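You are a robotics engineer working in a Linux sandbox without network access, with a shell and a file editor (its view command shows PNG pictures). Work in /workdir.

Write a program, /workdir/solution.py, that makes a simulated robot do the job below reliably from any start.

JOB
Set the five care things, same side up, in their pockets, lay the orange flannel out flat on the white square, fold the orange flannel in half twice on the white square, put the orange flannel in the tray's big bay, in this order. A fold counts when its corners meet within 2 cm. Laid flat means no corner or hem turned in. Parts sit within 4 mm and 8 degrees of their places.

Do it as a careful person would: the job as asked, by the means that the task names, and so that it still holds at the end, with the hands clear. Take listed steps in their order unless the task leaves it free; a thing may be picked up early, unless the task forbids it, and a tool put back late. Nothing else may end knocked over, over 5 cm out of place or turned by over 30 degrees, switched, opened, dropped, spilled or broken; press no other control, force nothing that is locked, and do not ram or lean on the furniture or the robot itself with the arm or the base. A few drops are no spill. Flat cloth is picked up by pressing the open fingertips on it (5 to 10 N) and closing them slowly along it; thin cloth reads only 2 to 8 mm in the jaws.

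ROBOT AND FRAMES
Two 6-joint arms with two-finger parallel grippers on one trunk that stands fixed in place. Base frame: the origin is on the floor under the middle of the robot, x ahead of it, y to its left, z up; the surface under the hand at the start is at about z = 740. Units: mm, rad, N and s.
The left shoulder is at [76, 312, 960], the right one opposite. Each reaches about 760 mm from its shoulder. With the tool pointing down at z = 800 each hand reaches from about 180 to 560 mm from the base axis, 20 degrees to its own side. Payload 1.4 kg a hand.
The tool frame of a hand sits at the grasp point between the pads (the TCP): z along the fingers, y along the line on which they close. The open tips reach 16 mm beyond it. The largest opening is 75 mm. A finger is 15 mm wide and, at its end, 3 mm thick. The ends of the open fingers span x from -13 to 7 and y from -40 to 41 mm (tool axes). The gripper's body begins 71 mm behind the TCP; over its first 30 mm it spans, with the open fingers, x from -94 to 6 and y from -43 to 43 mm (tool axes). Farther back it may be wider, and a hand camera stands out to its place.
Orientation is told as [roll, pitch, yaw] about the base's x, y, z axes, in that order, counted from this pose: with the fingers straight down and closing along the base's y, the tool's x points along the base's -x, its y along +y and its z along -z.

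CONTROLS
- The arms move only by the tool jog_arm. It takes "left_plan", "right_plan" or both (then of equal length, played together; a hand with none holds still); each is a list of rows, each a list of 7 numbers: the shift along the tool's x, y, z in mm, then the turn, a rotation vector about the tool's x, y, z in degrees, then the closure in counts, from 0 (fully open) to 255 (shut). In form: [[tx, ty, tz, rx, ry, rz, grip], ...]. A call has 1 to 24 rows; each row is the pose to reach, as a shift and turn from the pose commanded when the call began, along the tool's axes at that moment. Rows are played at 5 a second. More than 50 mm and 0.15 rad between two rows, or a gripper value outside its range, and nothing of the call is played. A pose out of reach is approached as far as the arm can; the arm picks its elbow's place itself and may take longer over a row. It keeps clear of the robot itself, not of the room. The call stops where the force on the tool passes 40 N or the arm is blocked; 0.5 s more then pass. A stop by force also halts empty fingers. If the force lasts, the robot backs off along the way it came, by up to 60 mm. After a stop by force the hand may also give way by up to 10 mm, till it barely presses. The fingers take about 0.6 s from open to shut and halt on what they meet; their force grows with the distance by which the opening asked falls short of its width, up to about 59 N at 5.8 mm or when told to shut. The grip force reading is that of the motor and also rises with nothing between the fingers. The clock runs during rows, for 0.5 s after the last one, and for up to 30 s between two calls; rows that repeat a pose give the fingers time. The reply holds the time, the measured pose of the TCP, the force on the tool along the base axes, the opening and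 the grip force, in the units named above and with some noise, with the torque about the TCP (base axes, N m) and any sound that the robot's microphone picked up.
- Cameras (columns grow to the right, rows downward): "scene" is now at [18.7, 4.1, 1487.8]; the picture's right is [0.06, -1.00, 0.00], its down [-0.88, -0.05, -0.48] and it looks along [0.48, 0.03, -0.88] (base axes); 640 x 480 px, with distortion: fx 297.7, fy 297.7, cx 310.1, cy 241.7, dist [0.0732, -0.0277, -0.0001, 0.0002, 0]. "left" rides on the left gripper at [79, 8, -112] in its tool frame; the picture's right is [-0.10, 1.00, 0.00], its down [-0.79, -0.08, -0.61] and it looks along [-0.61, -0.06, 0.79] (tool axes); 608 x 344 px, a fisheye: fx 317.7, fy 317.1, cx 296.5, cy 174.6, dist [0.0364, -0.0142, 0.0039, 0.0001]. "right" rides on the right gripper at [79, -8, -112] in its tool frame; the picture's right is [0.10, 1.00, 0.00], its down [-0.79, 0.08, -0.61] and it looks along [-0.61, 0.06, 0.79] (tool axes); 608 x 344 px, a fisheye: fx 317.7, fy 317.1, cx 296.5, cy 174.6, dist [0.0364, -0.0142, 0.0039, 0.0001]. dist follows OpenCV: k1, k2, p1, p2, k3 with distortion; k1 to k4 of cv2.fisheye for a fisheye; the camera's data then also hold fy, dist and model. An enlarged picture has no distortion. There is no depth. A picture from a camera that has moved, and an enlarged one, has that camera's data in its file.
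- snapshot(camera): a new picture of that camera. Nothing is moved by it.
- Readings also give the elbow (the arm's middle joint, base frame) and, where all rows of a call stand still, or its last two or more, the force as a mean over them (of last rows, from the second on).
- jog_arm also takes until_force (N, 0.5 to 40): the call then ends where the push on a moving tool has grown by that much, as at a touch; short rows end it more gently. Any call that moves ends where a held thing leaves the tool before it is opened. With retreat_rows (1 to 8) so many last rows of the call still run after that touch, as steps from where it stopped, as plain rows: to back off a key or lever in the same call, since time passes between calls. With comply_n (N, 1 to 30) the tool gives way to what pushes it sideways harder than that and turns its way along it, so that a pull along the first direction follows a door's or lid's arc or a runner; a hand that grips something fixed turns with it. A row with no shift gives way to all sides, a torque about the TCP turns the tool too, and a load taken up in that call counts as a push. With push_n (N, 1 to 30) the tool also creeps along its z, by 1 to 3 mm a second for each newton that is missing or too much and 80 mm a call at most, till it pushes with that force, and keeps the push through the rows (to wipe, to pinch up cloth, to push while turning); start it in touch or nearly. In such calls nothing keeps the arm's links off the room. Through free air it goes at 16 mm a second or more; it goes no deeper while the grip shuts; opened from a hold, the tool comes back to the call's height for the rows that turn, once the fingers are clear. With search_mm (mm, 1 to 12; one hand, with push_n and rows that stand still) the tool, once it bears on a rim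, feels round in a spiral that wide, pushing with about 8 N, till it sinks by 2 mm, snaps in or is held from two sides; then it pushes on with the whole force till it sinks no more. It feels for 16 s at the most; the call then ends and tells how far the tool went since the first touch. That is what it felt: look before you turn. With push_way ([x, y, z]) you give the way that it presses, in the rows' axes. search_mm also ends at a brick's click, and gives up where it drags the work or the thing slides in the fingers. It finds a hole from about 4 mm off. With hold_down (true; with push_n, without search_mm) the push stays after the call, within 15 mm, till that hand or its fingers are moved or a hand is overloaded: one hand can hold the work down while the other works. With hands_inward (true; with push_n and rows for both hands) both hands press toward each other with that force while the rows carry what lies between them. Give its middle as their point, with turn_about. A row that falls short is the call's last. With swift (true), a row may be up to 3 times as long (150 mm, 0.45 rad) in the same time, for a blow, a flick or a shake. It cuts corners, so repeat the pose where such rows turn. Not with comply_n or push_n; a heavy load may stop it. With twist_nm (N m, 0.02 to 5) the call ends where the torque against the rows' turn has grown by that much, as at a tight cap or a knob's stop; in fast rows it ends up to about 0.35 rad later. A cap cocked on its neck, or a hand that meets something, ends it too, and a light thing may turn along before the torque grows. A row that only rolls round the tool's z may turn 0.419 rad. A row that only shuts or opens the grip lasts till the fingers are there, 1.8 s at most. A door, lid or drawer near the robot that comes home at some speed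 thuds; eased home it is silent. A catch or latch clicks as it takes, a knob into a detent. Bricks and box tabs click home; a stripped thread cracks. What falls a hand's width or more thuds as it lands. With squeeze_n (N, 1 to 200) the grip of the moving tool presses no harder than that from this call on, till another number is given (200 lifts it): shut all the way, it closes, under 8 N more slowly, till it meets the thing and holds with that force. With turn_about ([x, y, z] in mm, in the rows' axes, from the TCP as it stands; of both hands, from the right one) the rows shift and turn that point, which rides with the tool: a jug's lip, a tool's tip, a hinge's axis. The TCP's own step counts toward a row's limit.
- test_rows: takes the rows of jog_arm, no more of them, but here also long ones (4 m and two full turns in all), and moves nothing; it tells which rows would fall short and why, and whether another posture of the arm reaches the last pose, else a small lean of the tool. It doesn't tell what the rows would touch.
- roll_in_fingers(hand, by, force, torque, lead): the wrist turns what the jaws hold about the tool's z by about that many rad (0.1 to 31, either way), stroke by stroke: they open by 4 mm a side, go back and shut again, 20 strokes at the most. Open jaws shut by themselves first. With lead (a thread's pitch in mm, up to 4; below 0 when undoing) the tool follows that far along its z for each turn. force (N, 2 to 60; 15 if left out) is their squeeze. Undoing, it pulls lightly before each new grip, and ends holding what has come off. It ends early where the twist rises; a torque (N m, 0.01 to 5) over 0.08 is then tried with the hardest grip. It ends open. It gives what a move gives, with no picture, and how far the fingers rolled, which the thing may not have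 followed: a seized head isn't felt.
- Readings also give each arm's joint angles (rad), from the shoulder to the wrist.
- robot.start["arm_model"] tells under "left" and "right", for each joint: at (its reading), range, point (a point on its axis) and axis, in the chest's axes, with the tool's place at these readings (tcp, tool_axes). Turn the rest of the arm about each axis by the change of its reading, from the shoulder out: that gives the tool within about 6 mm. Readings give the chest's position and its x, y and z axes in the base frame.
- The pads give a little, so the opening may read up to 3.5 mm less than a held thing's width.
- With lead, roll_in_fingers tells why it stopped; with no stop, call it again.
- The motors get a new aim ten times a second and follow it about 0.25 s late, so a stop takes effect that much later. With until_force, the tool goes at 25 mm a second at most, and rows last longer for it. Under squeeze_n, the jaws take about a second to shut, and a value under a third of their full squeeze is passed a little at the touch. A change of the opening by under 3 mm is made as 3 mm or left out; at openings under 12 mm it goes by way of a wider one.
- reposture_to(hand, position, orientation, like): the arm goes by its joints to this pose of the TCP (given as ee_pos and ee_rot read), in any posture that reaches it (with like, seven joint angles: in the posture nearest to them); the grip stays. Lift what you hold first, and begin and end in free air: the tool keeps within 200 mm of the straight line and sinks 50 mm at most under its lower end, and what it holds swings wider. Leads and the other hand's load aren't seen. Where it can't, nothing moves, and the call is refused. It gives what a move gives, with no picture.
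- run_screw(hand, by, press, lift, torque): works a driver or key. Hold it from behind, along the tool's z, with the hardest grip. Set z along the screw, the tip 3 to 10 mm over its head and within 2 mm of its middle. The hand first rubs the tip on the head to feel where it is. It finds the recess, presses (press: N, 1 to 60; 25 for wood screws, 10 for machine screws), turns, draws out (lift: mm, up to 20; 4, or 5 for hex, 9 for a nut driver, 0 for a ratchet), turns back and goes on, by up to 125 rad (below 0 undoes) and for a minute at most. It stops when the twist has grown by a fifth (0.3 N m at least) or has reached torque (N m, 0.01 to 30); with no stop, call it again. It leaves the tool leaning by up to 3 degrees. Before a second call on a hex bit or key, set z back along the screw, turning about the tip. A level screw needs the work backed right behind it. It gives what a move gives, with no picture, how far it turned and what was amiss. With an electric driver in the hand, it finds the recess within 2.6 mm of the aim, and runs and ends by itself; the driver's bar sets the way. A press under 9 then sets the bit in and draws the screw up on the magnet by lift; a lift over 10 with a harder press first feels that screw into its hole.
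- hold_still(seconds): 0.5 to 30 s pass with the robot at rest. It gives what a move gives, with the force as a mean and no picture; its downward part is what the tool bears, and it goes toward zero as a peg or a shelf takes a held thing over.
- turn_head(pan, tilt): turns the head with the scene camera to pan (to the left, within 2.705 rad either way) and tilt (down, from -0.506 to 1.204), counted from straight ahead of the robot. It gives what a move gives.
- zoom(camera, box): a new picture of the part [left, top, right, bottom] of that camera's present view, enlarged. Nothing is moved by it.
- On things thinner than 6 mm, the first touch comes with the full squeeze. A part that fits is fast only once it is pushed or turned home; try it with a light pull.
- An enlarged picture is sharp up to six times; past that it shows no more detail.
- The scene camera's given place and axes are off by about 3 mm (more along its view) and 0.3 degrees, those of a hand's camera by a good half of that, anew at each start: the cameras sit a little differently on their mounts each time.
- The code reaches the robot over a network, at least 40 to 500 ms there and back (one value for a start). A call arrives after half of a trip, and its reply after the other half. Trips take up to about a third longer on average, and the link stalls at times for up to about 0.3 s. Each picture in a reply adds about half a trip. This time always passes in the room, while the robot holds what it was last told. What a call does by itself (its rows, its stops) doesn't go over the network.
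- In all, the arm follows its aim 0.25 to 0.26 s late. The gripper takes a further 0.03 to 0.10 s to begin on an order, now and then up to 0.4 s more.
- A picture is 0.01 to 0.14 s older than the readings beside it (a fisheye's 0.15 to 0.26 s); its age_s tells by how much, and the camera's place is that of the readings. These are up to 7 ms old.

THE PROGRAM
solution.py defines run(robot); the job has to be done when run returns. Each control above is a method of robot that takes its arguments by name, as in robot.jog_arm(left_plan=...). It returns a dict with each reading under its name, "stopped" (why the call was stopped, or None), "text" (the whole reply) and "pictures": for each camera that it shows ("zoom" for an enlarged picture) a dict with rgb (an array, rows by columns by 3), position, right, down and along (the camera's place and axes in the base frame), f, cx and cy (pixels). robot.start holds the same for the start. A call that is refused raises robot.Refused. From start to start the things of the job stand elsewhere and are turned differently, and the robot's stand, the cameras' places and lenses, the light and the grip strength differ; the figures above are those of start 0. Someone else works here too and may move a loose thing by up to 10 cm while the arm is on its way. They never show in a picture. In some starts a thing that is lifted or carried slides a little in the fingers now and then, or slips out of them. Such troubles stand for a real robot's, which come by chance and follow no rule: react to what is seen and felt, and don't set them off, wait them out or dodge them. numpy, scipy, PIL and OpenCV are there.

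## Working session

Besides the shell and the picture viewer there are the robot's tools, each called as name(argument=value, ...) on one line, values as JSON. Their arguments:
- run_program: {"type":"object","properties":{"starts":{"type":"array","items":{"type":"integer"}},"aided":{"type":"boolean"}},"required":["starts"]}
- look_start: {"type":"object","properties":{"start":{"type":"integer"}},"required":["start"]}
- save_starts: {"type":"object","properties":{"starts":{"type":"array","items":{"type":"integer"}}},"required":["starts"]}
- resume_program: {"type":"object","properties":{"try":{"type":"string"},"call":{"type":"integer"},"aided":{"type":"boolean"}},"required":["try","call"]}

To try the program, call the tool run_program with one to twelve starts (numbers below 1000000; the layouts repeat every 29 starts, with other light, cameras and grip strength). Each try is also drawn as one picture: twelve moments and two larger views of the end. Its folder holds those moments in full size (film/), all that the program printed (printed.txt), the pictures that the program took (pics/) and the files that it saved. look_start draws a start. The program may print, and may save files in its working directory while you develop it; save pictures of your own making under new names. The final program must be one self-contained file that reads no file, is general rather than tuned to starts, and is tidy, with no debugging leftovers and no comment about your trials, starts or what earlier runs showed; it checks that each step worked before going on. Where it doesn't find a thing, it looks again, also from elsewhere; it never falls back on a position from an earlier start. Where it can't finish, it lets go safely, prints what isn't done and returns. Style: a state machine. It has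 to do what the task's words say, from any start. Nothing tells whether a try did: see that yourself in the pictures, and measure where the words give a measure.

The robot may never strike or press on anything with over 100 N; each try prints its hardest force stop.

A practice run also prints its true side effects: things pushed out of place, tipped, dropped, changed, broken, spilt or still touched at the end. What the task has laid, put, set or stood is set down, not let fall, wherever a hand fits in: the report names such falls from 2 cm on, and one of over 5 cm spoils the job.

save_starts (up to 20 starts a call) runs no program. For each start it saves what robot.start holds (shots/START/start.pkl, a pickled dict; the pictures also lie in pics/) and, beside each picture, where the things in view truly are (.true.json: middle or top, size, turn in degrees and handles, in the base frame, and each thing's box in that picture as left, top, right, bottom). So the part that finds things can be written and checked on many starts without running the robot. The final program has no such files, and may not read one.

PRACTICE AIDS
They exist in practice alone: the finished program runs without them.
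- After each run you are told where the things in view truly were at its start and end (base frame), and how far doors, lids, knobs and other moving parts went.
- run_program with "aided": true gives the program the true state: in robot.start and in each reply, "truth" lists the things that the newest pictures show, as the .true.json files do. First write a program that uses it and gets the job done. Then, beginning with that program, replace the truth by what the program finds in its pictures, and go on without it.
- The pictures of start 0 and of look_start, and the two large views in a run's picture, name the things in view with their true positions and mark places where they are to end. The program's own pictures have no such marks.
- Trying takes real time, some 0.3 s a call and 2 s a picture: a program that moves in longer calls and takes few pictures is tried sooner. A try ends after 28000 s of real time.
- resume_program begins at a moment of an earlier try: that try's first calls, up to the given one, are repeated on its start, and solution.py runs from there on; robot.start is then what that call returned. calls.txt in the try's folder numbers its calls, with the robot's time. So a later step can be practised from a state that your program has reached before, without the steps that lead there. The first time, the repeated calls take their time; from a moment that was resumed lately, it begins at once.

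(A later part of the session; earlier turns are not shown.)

View /workdir/v/o.png

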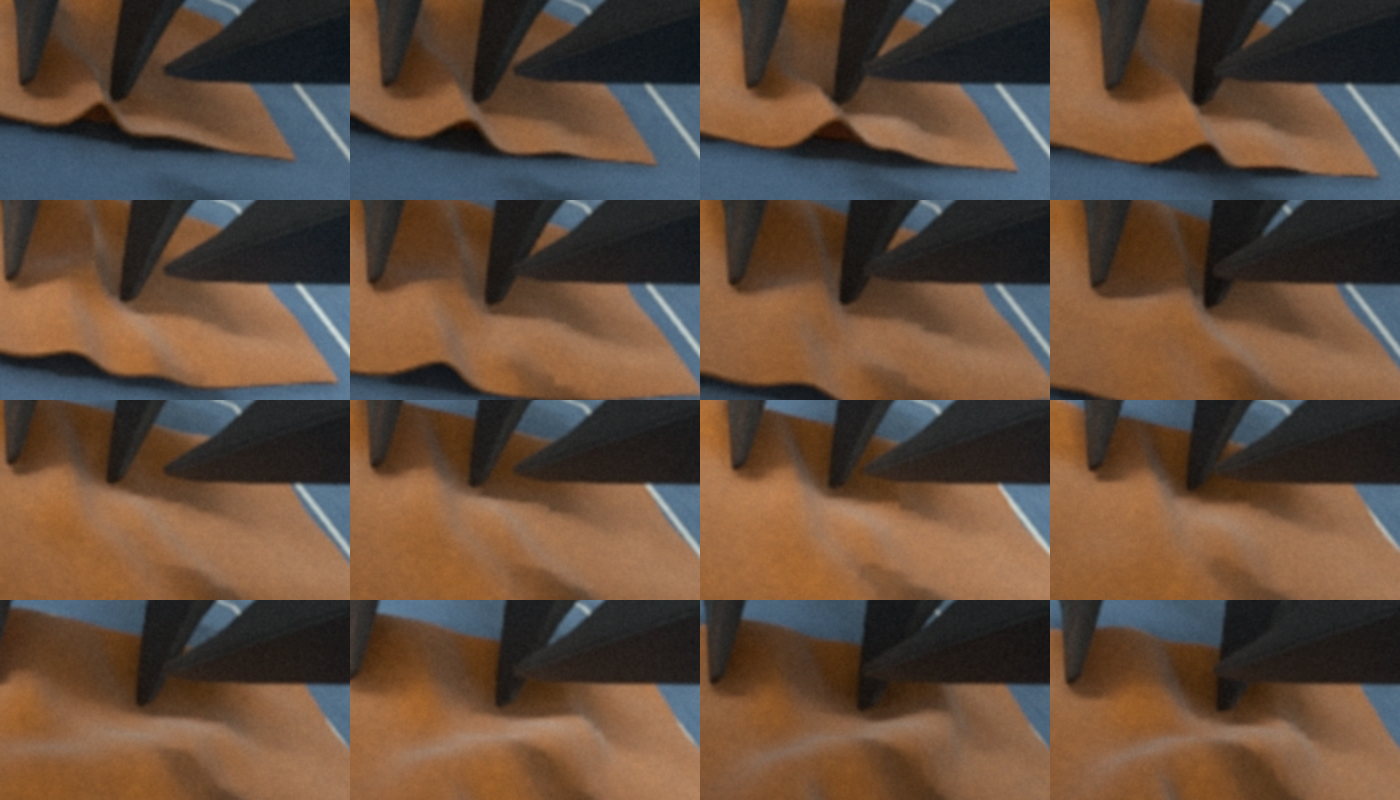

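```bash
cd /workdir && ls && wc -l src/*.py dev/*.py && cat src/l_folder.py
```

```text
__pycache__
_all.py
dev
pics
runs
shots
solution.py
src
start0
v
   117 src/a_geom.py
    79 src/b_kin.py
   174 src/c_edges.py
   122 src/d_shapes.py
   286 src/e_arm.py
   177 src/f_scene.py
   369 src/g_plan.py
   123 src/h_survey.py
   166 src/i_hands.py
   213 src/j_porter.py
   104 src/k_flannel.py
   278 src/l_folder.py
   114 src/z_main.py
    12 dev/c1.py
    21 dev/c2.py
    23 dev/c3.py
    23 dev/c4.py
   143 dev/classic_folder.py
    40 dev/data.py
    26 dev/dry.py
     7 dev/e10.py
     4 dev/e11.py
    22 dev/e12.py
    20 dev/e2.py
    19 dev/e3.py
    27 dev/e4.py
    21 dev/e5.py
    20 dev/e6.py
    12 dev/e7.py
    12 dev/e8.py
    12 dev/e9.py
    25 dev/exp_head.py
     2 dev/fake.py
    20 dev/handfit.py
    12 dev/l1.py
     7 dev/l2.py
    11 dev/l3.py
    10 dev/l4.py
    16 dev/l5.py
     4 dev/l6.py
    10 dev/l7.py
    78 dev/log0.py
   557 dev/logger.py
     1 dev/main.py
    18 dev/multi.py
   188 dev/old_folder.py
    63 dev/old_kin.py
     6 dev/peek.py
   199 dev/pinch2_folder.py
    22 dev/plan_all.py
     8 dev/rot.py
    19 dev/shape.py
    15 dev/show.py
    15 dev/show2.py
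    10 dev/t1.py
    22 dev/t10.py
    21 dev/t2.py
    17 dev/t3.py
    40 dev/t4.py
    47 dev/t5.py
    17 dev/t6.py
    30 dev/t7.py
     3 dev/t8.py
     9 dev/t9.py
    27 dev/things.py
    11 dev/trace.py
    20 dev/util.py
     8 dev/x1.py
   223 dev/zip_folder.py
  4597 total
def fingertips(point, height, yaw, tilt=0.0, lean=0.0):
    R = tool_axes(yaw, tilt, lean)
    return pose(R, level(point, height) - R @ TIP)


def hands_apart(one, other):
    """The gap between two shut hands at these poses."""
    return np.linalg.norm(apply(one, hand_points(5))[:, None] - apply(other, hand_points(5)), axis=-1).min()


TOW = ((175, 122), (145, 105), (118, 93), (90, 78), (60, 57), (30, 32), (0, 6))


class Scoop:
    """A hand that holds the flannel's edge flat, with one finger under it and one on it.

    heading: the way the fingers point; side: 1 with the hand's camera to the right of that, else -1."""

    DIP, GAPE = 0.6, 22.0

    def __init__(self, arm, heading, side):
        self.arm, self.heading, self.side, self.floor = arm, heading, side, 0.0

    def pose(self, point, height, dip=DIP, opening=3.0, turn=0.0):
        """The tool's pose with the fingers pointing down by the dip and the lower tip over the point."""
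        heading = self.heading + turn
        return fingertips(point + toward(heading) * math.sin(dip) * opening / 2, self.floor + height + math.cos(dip) * opening / 2,
                          heading + self.side * math.pi / 2, 0, self.side * (dip - math.pi / 2))

    def flattest(self, point, height, dip):
        """The pose at this dip, or at a steeper one if the arm's reach demands that."""
        tools = [self.pose(point, height, steeper) for steeper in np.arange(dip, 1.1, 0.04)]
        return next((tool for tool in tools if self.arm.comfortable(tool, 0.5)), tools[0])

    @property
    def tip(self):
        """The lower fingertip."""
        tips = apply(self.arm.tool, TIP + np.outer([-0.5, 0.5], [0, self.arm.opening, 0]))
        return tips[tips[:, 2].argmin()]

    def jaws(self, opening, height, dip=DIP):
        """Poses and grips that open or shut the jaws while the lower finger stays where it is."""
        arm, gaps = self.arm, np.linspace(self.arm.opening, opening, 6)[[1, 2, 3, 4, 5, 5, 5]]
        poses = [arm.kin.forward(arm.need_joints(self.pose(level(self.tip), height, dip, max(3.0, gap)))) for gap in gaps]
        return poses, [counts(gap) for gap in gaps]

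    def take(self, hands, edge, depth, layers):
        """Slide the lower finger along the table under the edge, and clamp that."""
        arm, way = self.arm, toward(self.heading)
        arm.grip = counts(self.GAPE)
        push = hands.press({arm: self.pose(edge - way * 16, 0, opening=self.GAPE)}, 2)
        self.floor = self.tip[2] - TABLE
        stopped = arm.move(self.pose(edge + way * depth, 0, opening=self.GAPE), step=4, rest=2, **push)
        note('slid', stopped, self.floor, (self.tip - edge) @ way, (self.tip - edge) @ across(way), arm.force)  #D
        if stopped:
            raise Trouble(stopped)
        for _ in range(4):
            stopped = arm.play(*self.jaws(0, 1), squeeze_n=200)
            note('clamped', arm.opening, stopped)  #D
            if not stopped and arm.opening < layers + 2.2:
                break
            if not stopped:
                arm.play(*self.jaws(self.GAPE, 1))
        if arm.opening < layers - 0.5:
            raise Trouble("the flannel's edge is not between the fingers")


class Folder:
    """Spreads the flannel and folds it."""

    PINCH_FORCE, HANG, NOSE = 10, 145.0, 16.0

    def __init__(self, hands, head):
        self.hands, self.head, self.table = hands, head, hands.table
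        self.left, self.right = hands.arms
        square = self.table.square
        yaw, middle = wrap(yaw_of(square), math.pi / 2), square[:3, 3]
        self.place = flat_pose(*(middle[:2] + np.clip([380, 130] - middle[:2], -18, 18)), yaw)
        self.crease = level([np.clip(330, middle[0] - 120, middle[0]), self.place[1, 3]])
        self.floor = {arm: 0.0 for arm in hands.arms}

    def look(self):
        """The flannel from above."""
        rough = Flannel(self.head.overview(), 4.0)
        low, high = rough.outline.min(0) - 25, rough.outline.max(0) + 25
        flannel = Flannel(self.head.close_up([level([x, y]) for x in (low[0], high[0]) for y in (low[1], high[1])]))
        note('flannel', flannel.corners[:, :2].round(), [round(flannel.slack(p)) for p in ([0,1],[1,2],[2,3],[3,0],[0,2],[1,3])], round(flannel.area ** 0.5), true_cloth())  #D
        return flannel

    def clear(self, arm, tool, opening):
        """Whether the arm reaches the pose, with the hand clear of all but the table and the flannel."""
        points = apply(tool, hand_points(opening))
        return arm.comfortable(tool) and self.table.clearance(points[points[:, 2] > TABLE + 12], "cloth") > 4

    def stroke(self, arm, start, end, other=None):
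        """The plainest way to draw the flannel from one point to another with the fingertips, clear of the other
        hand's stroke; None if there is none."""
        options = itertools.product((0, 0.4, -0.4, 0.9, -0.9, 1.4, -1.4), np.arange(-0.3, 0.8, 0.1))
        for roll, tilt in sorted(options, key=lambda option: abs(option[0]) / 3 + abs(option[1])):
            yaw = arm.bearing((start + end) / 2) + roll
            if all(self.clear(arm, fingertips(point, height, yaw, tilt), 5) for point in (start, end) for height in (0, 50)):
                drag = Drag(arm, fingertips(start, 0, yaw, tilt), end - start, 5.0)
                if other is None or min(hands_apart(shifted(drag.tool, drag.shift * s), shifted(other.tool, other.shift * s))
                                        for s in (0, 1)) > 50:
                    return drag
        return None

    def strokes(self, starts, ends):
        """Strokes of the right and the left hand, to be made together; None if they can't be."""
        first = self.stroke(self.right, starts[0], ends[0])
        second = first and self.stroke(self.left, starts[1], ends[1], first)
        return second and [first, second]

    def on_its_place(self, flannel):
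        return np.linalg.norm(flannel.middle - self.place[:3, 3]) < 24 and abs(flannel.turn - yaw_of(self.place)) < 0.14

    def draw_to_place(self, flannel):
        """Draw a corner at either side toward its place on the square: those that have to lead."""
        starts = flannel.corners - flannel.outward * 24
        ends = apply(self.place, Flannel.CORNERS * (Flannel.SIDE - 24 * math.sqrt(2)))
        need = ((ends - starts) * flannel.outward).sum(1)
        right, left = need[:2].argmax(), 2 + need[2:].argmax()
        drags = self.strokes(starts[[right, left]], ends[[right, left]])
        single = self.stroke(self.right, starts[right], ends[right]) or self.stroke(self.left, starts[left], ends[left])
        note('spread', right, left, drags is not None)  #D
        if not drags and not single:
            raise Trouble("the flannel is out of reach")
        self.hands.draw(drags or [single], 4)

    def stretch(self, flannel):
        """Draw apart the two corners between which there is most slack."""
        corners = flannel.corners
        for pair in sorted(([0, 2], [1, 3], [0, 1], [3, 2], [0, 3], [1, 2]), key=flannel.slack, reverse=True):
            starts = (corners - flannel.outward * 18)[pair]
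            way = unit(corners[pair[1]] - corners[pair[0]]) * (flannel.slack(pair) + 13)
            for share in (0.5, 0.1, 0.9):
                drags = self.strokes(starts, starts + np.outer([-share, 1 - share], way))
                if drags:
                    note('stretch', pair, flannel.slack(pair), share)  #D
                    return self.hands.draw(drags, 4)
        raise Trouble("the flannel is out of reach")

    def check_hold(self, *arms):
        for arm in arms:
            if not 1.0 < arm.opening < 12:
                raise Trouble(f"the flannel is not in the {arm.side} hand")

    def pinch(self, tools):
        """Press the open fingertips on the flannel at these poses, close them together and lift a little."""
        for arm, tool in tools.items():
            self.hands.press({arm: tool}, self.PINCH_FORCE)
            self.floor[arm] = arm.tip[2] - TABLE
        for _ in range(4):
            rows = 1 + int(max(arm.opening for arm in tools) / 3.8)
            grips = {arm: [*np.linspace(counts(arm.opening), 255, rows + 1)[1:], 255, 255] for arm in tools}
            stopped = play(self.hands.link, {arm: ([arm.aim] * (rows + 2), grips[arm]) for arm in tools}, squeeze_n=200)
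            note('pinched', *[arm.opening for arm in tools], stopped)  #D
            if not stopped:
                break
            for arm in tools:
                arm.play([arm.aim] * 4, [counts(arm.opening)] * 4, push_n=self.PINCH_FORCE, push_way=arm.down())
        self.hands.lift_off(tools, 25)
        self.check_hold(*tools)

    def holding(self, arm, point, height, yaw, tilt, lean=0.0):
        """A hand's pose on the ridge. It leans as told, or by more if its reach demands that."""
        tools = [fingertips(point, height + self.floor[arm], yaw, tilt, lean + math.copysign(more, lean))
                 for more in np.arange(0, 0.6, 0.04)]
        return next((tool for tool in tools if arm.comfortable(tool)), tools[0])

    def carry(self, stations, step, rest):
        stopped = self.hands.together({arm: [station[arm] for station in stations] for arm in stations[0]}, step, rest)
        self.check_hold(*stations[0])
        if stopped:
            raise Trouble(stopped)

    def double(self, tilts, yaw, crease, last_yaw, trailing):
        """Lift the pinched ridge till the halves hang together, and tow them down so that it becomes a crease at
        the given place. tilts: each hand's at the first and at the last; the hands head along the ridge."""
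        tips = np.array([level(arm.tip) for arm in tilts])
        middle, span, side = tips.mean(0), np.linalg.norm(tips[0] - tips[-1]) * 1.025, across(toward(last_yaw)) @ trailing
        top = crease + trailing * TOW[0][0]

        def station(point, height, share, lean):
            heading = yaw + (last_yaw - yaw) * share
            return {arm: self.holding(arm, point + toward(heading) * arm.sign * span / 2, height, heading,
                                      first + (last - first) * share, lean * side) for arm, (first, last) in tilts.items()}

        self.carry([station(middle, self.HANG, 0, 0)], 14, 1)
        note('hang', (own() - [0, 0, list(tilts)[0].tip[2]])[:, 2].round(), *[arm.opening for arm in tilts])  #D
        self.carry([station(middle + (top - middle) * s, self.HANG, s, 0.25 * s) for s in np.linspace(0.2, 1, 5)], 14, 4)
        self.carry([station(crease + trailing * run, height, 1, 0.55 - 0.3 * run / TOW[0][0]) for run, height in TOW], 10, 2)
        play(self.hands.link, {arm: ([arm.aim] * 6, [counts(gap) for gap in (8, 15, 22, 30, 30, 30)]) for arm in tilts})
        self.hands.together({arm: [shifted(arm.tool, UP * 52 - trailing * 20)] for arm in tilts}, 10)
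        self.hands.park()

    def side_corners(self, arm, near, far):
        """Where the hand's camera sees the two corners at its side of the flannel."""
        flannel, along = Flannel(arm.picture()), unit(far - near)
        seen = [flannel.corner(corner, sense * along + across(along) * arm.sign) for corner, sense in ((near, -1), (far, 1))]
        note('corners', arm.side, [c is not None and (c - k)[:2].round(1).tolist() for c, k in zip(seen, (near, far))])  #D
        if seen[0] is None or seen[1] is None:
            raise Trouble("the flannel is not where it was")
        return np.array(seen)

    def fold_once(self, flannel):
        """Lift the flannel by both ends of its middle line and lay it down doubled, the crease toward the robot."""
        left, right, corners = self.left, self.right, flannel.corners
        yaw = angle_of(corners[2:].sum(0) - corners[:2].sum(0))
        sides = {right: corners[[0, 1]], left: corners[[3, 2]]}
        insets = {right: toward(yaw) * 15, left: toward(yaw) * -19}
        end = sides[right].mean(0) + insets[right]
        tilts = {right: (right.least_tilt([end, level(end, 135)], yaw, least=0.25) or 0.6, 0.25), left: (-0.1, 0.0)}

        def tools(height):
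            return {arm: fingertips(sides[arm].mean(0) + insets[arm], height, yaw, tilts[arm][0]) for arm in sides}

        left.grip = right.grip = counts(55)
        self.hands.travel(tools(55), 4)
        sides = {arm: self.side_corners(arm, *sides[arm]) for arm in sides}
        self.pinch(tools(0))
        for arm, (near, far) in sides.items():
            way = unit(far - near)
            try:
                near, far = self.side_corners(arm, near + way * 22, far - way * 22)
            except Trouble:
                continue
            note('uneven', (near + far - 2 * arm.tip) @ way, arm.opening)  #D
        self.double(tilts, angle_of(left.tip - right.tip), self.crease, yaw_of(self.place) + math.pi / 2, self.place[:3, 0])

    def spin(self, middle, yaw, turn, place):
        """Turn the folded flannel under the open fingertips and draw its middle to the place."""
        arm = self.left
        arm.grip = counts(75)
        push = self.hands.press({arm: fingertips(middle, 0, yaw)}, 4)
        height = arm.tip[2] - TABLE
        way = [fingertips(middle + (place - middle) * s, height, yaw + turn * s) for s in np.linspace(0.25, 1, 4)]
        self.hands.together({arm: way}, 10, 3, **push)
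        self.hands.lift_off([arm], 50)
        self.hands.park()

    def turn_strip(self, flannel):
        """Lay the doubled flannel lengthwise, with its hems toward the right hand."""
        corners = flannel.corners
        yaw = angle_of(corners[2:].sum(0) - corners[:2].sum(0)) - math.pi / 2
        self.spin(flannel.middle, yaw, (yaw_of(self.place) - math.pi / 2 - yaw) * 1.07, self.place[:3, 3])

    def fold_again(self, flannel):
        """Clamp the doubled flannel at both ends of its middle line, lift it and lay it down doubled again."""
        left, right, corners = self.left, self.right, flannel.corners
        along = unit(corners[1:3].sum(0) - corners[[0, 3]].sum(0))
        way = across(along)
        hem = flannel.reach_from(corners[:2].mean(0) + along * self.NOSE, -way)
        crease = flannel.reach_from(corners[2:].mean(0) + along * self.NOSE, way)
        scoops = [Scoop(right, angle_of(way), -1), Scoop(left, angle_of(-way), 1)]
        left.grip = counts(62)
        self.hands.press({left: fingertips(hem + way * 42, 0, angle_of(-way), 0.8)}, 6)
        left.set_opening(50, 4, 2)
        scoops[0].take(self.hands, hem, 24, 2)
        self.hands.lift_off([left], 20)
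        scoops[1].take(self.hands, crease, 28, 2)
        tips = [level(scoop.tip) for scoop in scoops]
        middle, span = (tips[0] + tips[1]) / 2, unit(tips[1] - tips[0]) * (np.linalg.norm(tips[1] - tips[0]) + 5)
        end = middle - along * 55

        def station(point, height):
            dip = Scoop.DIP - 0.35 * min(1.0, height / 60)
            return {scoop.arm: scoop.flattest(point + span * scoop.arm.sign / 2, height, dip) for scoop in scoops}

        self.carry([station(middle, 50), station(middle, self.HANG)], 12, 1)
        self.carry([station(end + along * TOW[0][0], self.HANG)], 14, 4)
        if FILM: [(self.carry([station(end + along * run, height)], 10, 2), right.picture(), note('film', run, height, ((own() - scoops[0].tip) @ np.array([along, way, UP]).T).round().astype(int))) for run, height in TOW]  #D
        self.carry([station(end + along * run, height) for run, height in TOW[-1 if FILM else 0:]], 10, 2)
        note('held', true_cloth() if own() is not None else 0)  #D
        play(self.hands.link, {scoop.arm: scoop.jaws(Scoop.GAPE, TOW[-1][1]) for scoop in scoops})
        self.hands.together({arm: [shifted(arm.tool, way * arm.sign * out + UP * up) for out, up in ((32, 6), (45, 40))]
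                             for arm in (right, left)}, 6, 1)
        self.hands.park()
```

```bash
cd /workdir && cat src/k_flannel.py && cat dev/log0.py && cat dev/c1.py && cat dev/c2.py
```

```text
def level(point, height=0.0):
    return np.array([point[0], point[1], TABLE + height])


def toward(angle):
    return rot_z(angle)[:, 0]


def angle_of(way):
    return math.atan2(way[1], way[0])


def across(way):
    """The level direction to the left of this one."""
    return np.cross(UP, way)


def enclosed(polygons):
    following = np.roll(polygons, -1, -2)
    return 0.5 * (polygons[..., 0] * following[..., 1] - polygons[..., 1] * following[..., 0]).sum(-1)


class Flannel:
    """The flannel as one picture shows it.

    outline: its edge, laid on the table; rim: the part of that which nothing hides;
    corners: the four that span most of it, near right, far right, far left and near left."""

    SIDE = 252.0
    CORNERS = np.array([[-1, -1, 0], [1, -1, 0], [1, 1, 0], [-1, 1, 0]]) / 2

    def __init__(self, view, height=1.5):
        self.view, mask = view, cloth_mask(view)
        contours = cv2.findContours(cv2.morphologyEx(mask, cv2.MORPH_OPEN, np.ones((3, 3))), cv2.RETR_EXTERNAL, cv2.CHAIN_APPROX_NONE)[0]
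        contours = sorted((c[:, 0].astype(float) for c in contours if len(c) > 120), key=len, reverse=True)
        if not contours:
            raise Trouble("the flannel is not to be seen")
        colours = tints(view)
        grey = np.uint8((colours[..., 1] < -0.13) & (colours[..., 2] < 0) & (mask == 0)) * 255
        hidden = cv2.morphologyEx(grey, cv2.MORPH_OPEN, np.ones((7, 7))) | getattr(view, "hidden", 0)
        pixels = np.vstack(contours)
        self.seen = view.inside(pixels, 3) & (sample(cv2.dilate(hidden, np.ones((9, 9))), pixels) == 0)
        self.points = view.on_plane(pixels, TABLE + height) - UP * height
        self.outline, self.rim = self.points[:len(contours[0])], self.points[self.seen]
        self.area = abs(enclosed(self.outline))
        self.corners = self.widest_corners()
        self.middle = self.corners.mean(0)

    def widest_corners(self):
        hull = cv2.approxPolyDP(cv2.convexHull(np.float32(self.outline[:, :2])), 0.8, True)[:, 0].astype(float)
        if len(hull) < 4:
            raise Trouble("the flannel is not to be seen")
        quads = hull[np.array(list(itertools.combinations(range(len(hull)), 4)))]
        quad = quads[np.abs(enclosed(quads)).argmax()]
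        quad = quad if enclosed(quad) > 0 else quad[::-1]
        quad = max((np.roll(quad, i, 0) for i in range(4)), key=lambda q: (q * self.CORNERS[:, :2]).sum())
        return np.array([level(corner) for corner in quad])

    def edge(self, first, last, reach=14.0):
        """The straight edge near the line between two points: its two ends, and the share of it that is seen."""
        length, way = np.linalg.norm(last - first), unit(last - first)
        s, d = (self.rim - first) @ way / length, (self.rim - first) @ across(way)
        near = (s > 0.05) & (s < 0.95) & (np.abs(d) < reach * 1.5)
        terms, d, ends = np.stack([1 - s[near], s[near]], 1), d[near], np.zeros(2)
        for scale in (reach, reach / 2, reach / 4, 2.0, 1.5):
            weighted = terms.T / (1 + ((d - terms @ ends) / scale) ** 2) ** 2
            ends = np.linalg.solve(weighted @ terms + 0.2 * np.array([[1.1, -1], [-1, 1.1]]), weighted @ d)
        share = len(np.unique((s[near][np.abs(d - terms @ ends) < 3] * 20).astype(int))) / 18
        return first + across(way) * ends[0], last + across(way) * ends[1], share

    def corner(self, near, outward, reach=30.0):
        """The corner near a point that sticks out in the given direction; None if it doesn't show."""
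        close = np.linalg.norm(self.points - near, axis=1) < reach
        best = np.where(close, self.points @ outward, -np.inf).argmax()
        found = close[best] and self.seen[best] and np.linalg.norm(self.points[best] - near) < reach - 3
        return self.points[best] if found else None

    def reach_from(self, point, way):
        """Where a line from the point along the way meets the outline."""
        offsets = self.outline - point
        near = np.abs(offsets @ across(way)) < 8
        if not near.any():
            raise Trouble("the flannel is not where it was")
        return point + way * (offsets[near] @ way).max()

    @property
    def outward(self):
        """For each corner, the way in which it points."""
        corners = self.corners
        return np.array([unit(unit(corners[i] - corners[i - 1]) + unit(corners[i] - corners[i - 3])) for i in range(4)])

    @property
    def turn(self):
        offsets = self.corners - self.middle
        return math.atan2(np.cross(self.CORNERS, offsets)[:, 2].sum(), (self.CORNERS * offsets).sum())

    def slack(self, pair):
        """By how much two corners lie nearer to each other than those of the flat flannel."""
        return np.linalg.norm(np.diff(self.CORNERS[pair], axis=0)) * self.SIDE - np.linalg.norm(np.diff(self.corners[pair], axis=0))

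    def is_flat(self, slack):
        """Whether it lies spread out, short of its full size by no more than the slack."""
        pairs = itertools.combinations(range(4), 2)
        return max(self.slack(list(pair)) for pair in pairs) < slack and self.area > (self.SIDE - slack) ** 2
import pickle, io
LOG=[]; NOTES=[]
_call=Link.call
def _logged(self,name,**k):
    r=_call(self,name,**k)
    rec={a:b for a,b in r.items() if a!='pictures'}
    if r.get('pictures'):
        rec['pictures']={c:{a:b for a,b in p.items() if a!='rgb'} for c,p in r['pictures'].items()}
    LOG.append((name,k,rec))
    return r
Link.call=_logged
def note(*a):
    NOTES.append(f'[{len(LOG)}] '+' '.join(str(np.round(x,2).tolist()) if isinstance(x,(np.ndarray,np.floating,float)) else str(x) for x in a))
def dump(robot,extra=None):
    open('notes.txt','w').write('\n'.join(NOTES)+'\n')
    pickle.dump(({a:b for a,b in robot.start.items() if a!='pictures'},LOG,extra),open('log.pkl','wb'))
def guarded(body):
    def run(robot):
        try: body(robot)
        except Exception:
            import traceback; note(traceback.format_exc()); print('EXC')
        finally: dump(robot)
    return run
def truth_of(r,name):
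    return [t for t in r['truth'] if name in t['name']]
def last_truth():
    for n,k,r in LOG[::-1]:
        if r.get('truth') and r.get('pictures'): return r['truth']
def true_miss(p):
    t=last_truth()
    if not t: return ''
    key=p.kind.name.split()[-1]; tray=[x for x in t if 'care tray' in x['name']]
    c=[x for x in t if key in x['name'] and 'goal' not in x['name']]
    if not c or not tray: return 'no truth'
    T=flat_pose(*tray[0]['centre'][:2],math.radians(tray[0]['yaw']))
    m=min((apply(inverse(T),x['centre'])-[*p.leg.pocket,POCKET_FLOOR+p.kind.height/2] for x in c),key=np.linalg.norm)
    return 'TRUE '+str(m.round(1))
def true_cloth():
    t=last_truth(); c=[x for x in t or [] if 'orange' in x['name'] and 'own_corners' in x]
    if not c: return ''
    C=np.array(c[0]['own_corners']); g=lambda i,j:(C[j]-C[i])[:2].round().astype(int).tolist()
    if np.linalg.norm(C[0]-C[2])<90: return f'TRUE2 max {max(np.linalg.norm(a-b) for a in C for b in C):.0f} rel {g(0,1)} {g(0,2)} {g(0,3)} at {C[0].round().tolist()}'
    if np.linalg.norm(C[0]-C[1])<70: return f'TRUE1 gaps {g(0,1)} {g(3,2)} at {C[[0,3]].round().tolist()}'
    return 'TRUE '+str(C[:,:2].round().astype(int).tolist())
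JOB=[]; BASE=[0]
def checkpoint(name):
    job=JOB[0]; robot=job.link.robot; job.link.robot=None
    import sys,types
    class P(pickle.Pickler):
        def persistent_id(s,o):
            if isinstance(o,Kind): return ('kind',KINDS.index(o.upright),o.upright.lying.index(o) if o is not o.upright else -1)
        def reducer_override(s,o):
            if type(o).__name__ in globals() and globals()[type(o).__name__] is type(o) and hasattr(o,'__dict__') and type(o).__name__!='Rotation':
                return (types.SimpleNamespace,(),{**o.__dict__,'_cls':type(o).__name__})
            return NotImplemented
    P(open(f'ck_{name}.pkl','wb')).dump(job); job.link.robot=robot; note('checkpoint',name,BASE[0]+len(LOG))
def resume(robot,path):
    import types
    class U(pickle.Unpickler):
        def persistent_load(s,p): return KINDS[p[1]] if p[2]<0 else KINDS[p[1]].lying[p[2]]
        def find_class(s,m,n): return Box if n=='SimpleNamespace' else super().find_class(m,n)
    class Box:
        def __setstate__(s,d): d=dict(d); s.__class__=globals()[d.pop('_cls')]; s.__dict__.update(d)
    job=U(open(path,'rb')).load(); job.link.robot=robot; JOB[:]=[job]; return job
def snap(p,r=110):
    JOB[0].head.close_up([level(p)+[x,y,0] for x in (-r*.75,r*.75) for y in (-r,r)]); note('snap',true_cloth())
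def variant(first):
    import glob,os
    return int(os.path.basename(sorted(glob.glob('/workdir/runs/*'))[-1])[:3])-first
def own():
    JOB[0].head.overview()
    return np.array([x for x in last_truth() if 'orange' in x['name'] and 'own_corners' in x][0]['own_corners'])
def tipshot(arm,r=40):
    v=arm.picture(); u=v.project(arm.tip[None])[0]
    JOB[0].link.call('zoom',camera=arm.side,box=[int(u[0]-r*4/3),int(u[1]-r),int(u[0]+r*4/3),int(u[1]+r)])
def let_go(self):
    L=self.left; L.set_opening(24,4,2); L.move(shifted(L.tool,[-22,0,6]),shifted(L.tool,[-25,0,50]),step=8); self.hands.park()
FILM=[]
@guarded
def run(robot):
    j=Job(robot); JOB[:]=[j]; j.find(); f=j.folder=Folder(j.hands,j.head)
    for i in range(7):
        fl=f.look()
        if not f.on_its_place(fl): f.draw_to_place(fl)
        elif not fl.is_flat(8): f.stretch(fl)
        else: break
        j.hands.park()
    checkpoint('flat')
    f.fold_once(fl); fl=f.look(); checkpoint('f1')
    f.turn_strip(fl); fl=f.look(); checkpoint('turned'); f.fold_again(fl); f.look(); checkpoint('f2')
def profile(view,a,way_along,S=np.arange(-44,45,2.)):
    Z=np.arange(-6,24,.5); G=a+S[:,None,None]*way_along+Z[None,:,None]*UP
    m=from_above(view,cloth_mask(view),G)>0
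    return S,Z[m.argmax(1)]
@guarded
def run(robot):
    j=resume(robot,'/workdir/runs/074_start15/ck_turned.pkl'); self=j.folder; flannel=self.look(); H=self.hands
    left, right, corners = self.left, self.right, flannel.corners
    along = unit(corners[1:3].sum(0) - corners[[0, 3]].sum(0)); way = across(along)
    hem = flannel.reach_from(corners[:2].mean(0) + along * self.NOSE, -way)
    S=Scoop(right, angle_of(way), -1); right.grip=counts(45)
    H.travel({right: S.pose(hem - way * 50+along*10, 12, .7,opening=45)}, 4)
    for inset,g0,g1 in ((18,46,36),(18,54,46),(30,50,42),(18,70,62)):
      for d in (-5,0,5,9):
        left.grip = counts(g0); p=hem+along*d
        H.press({left: fingertips(p + way * inset, 0, angle_of(-way), 0.8)}, 6); z0=profile(right.picture(),p,along)[1]
        left.set_opening(g1,3,2); s,z=profile(right.picture(),p,along); z=z-z0
        w=np.array([z[i-4:i+5].min() for i in range(4,len(z)-4)]); i=w.argmax()
        note('ruck',inset,g0,g1,d,'at0',w[len(w)//2],'best',w[i],s[i+4],'top',z.max())
        left.set_opening(g0+3,3,2); H.lift_off([left],20)
    self.look()
```

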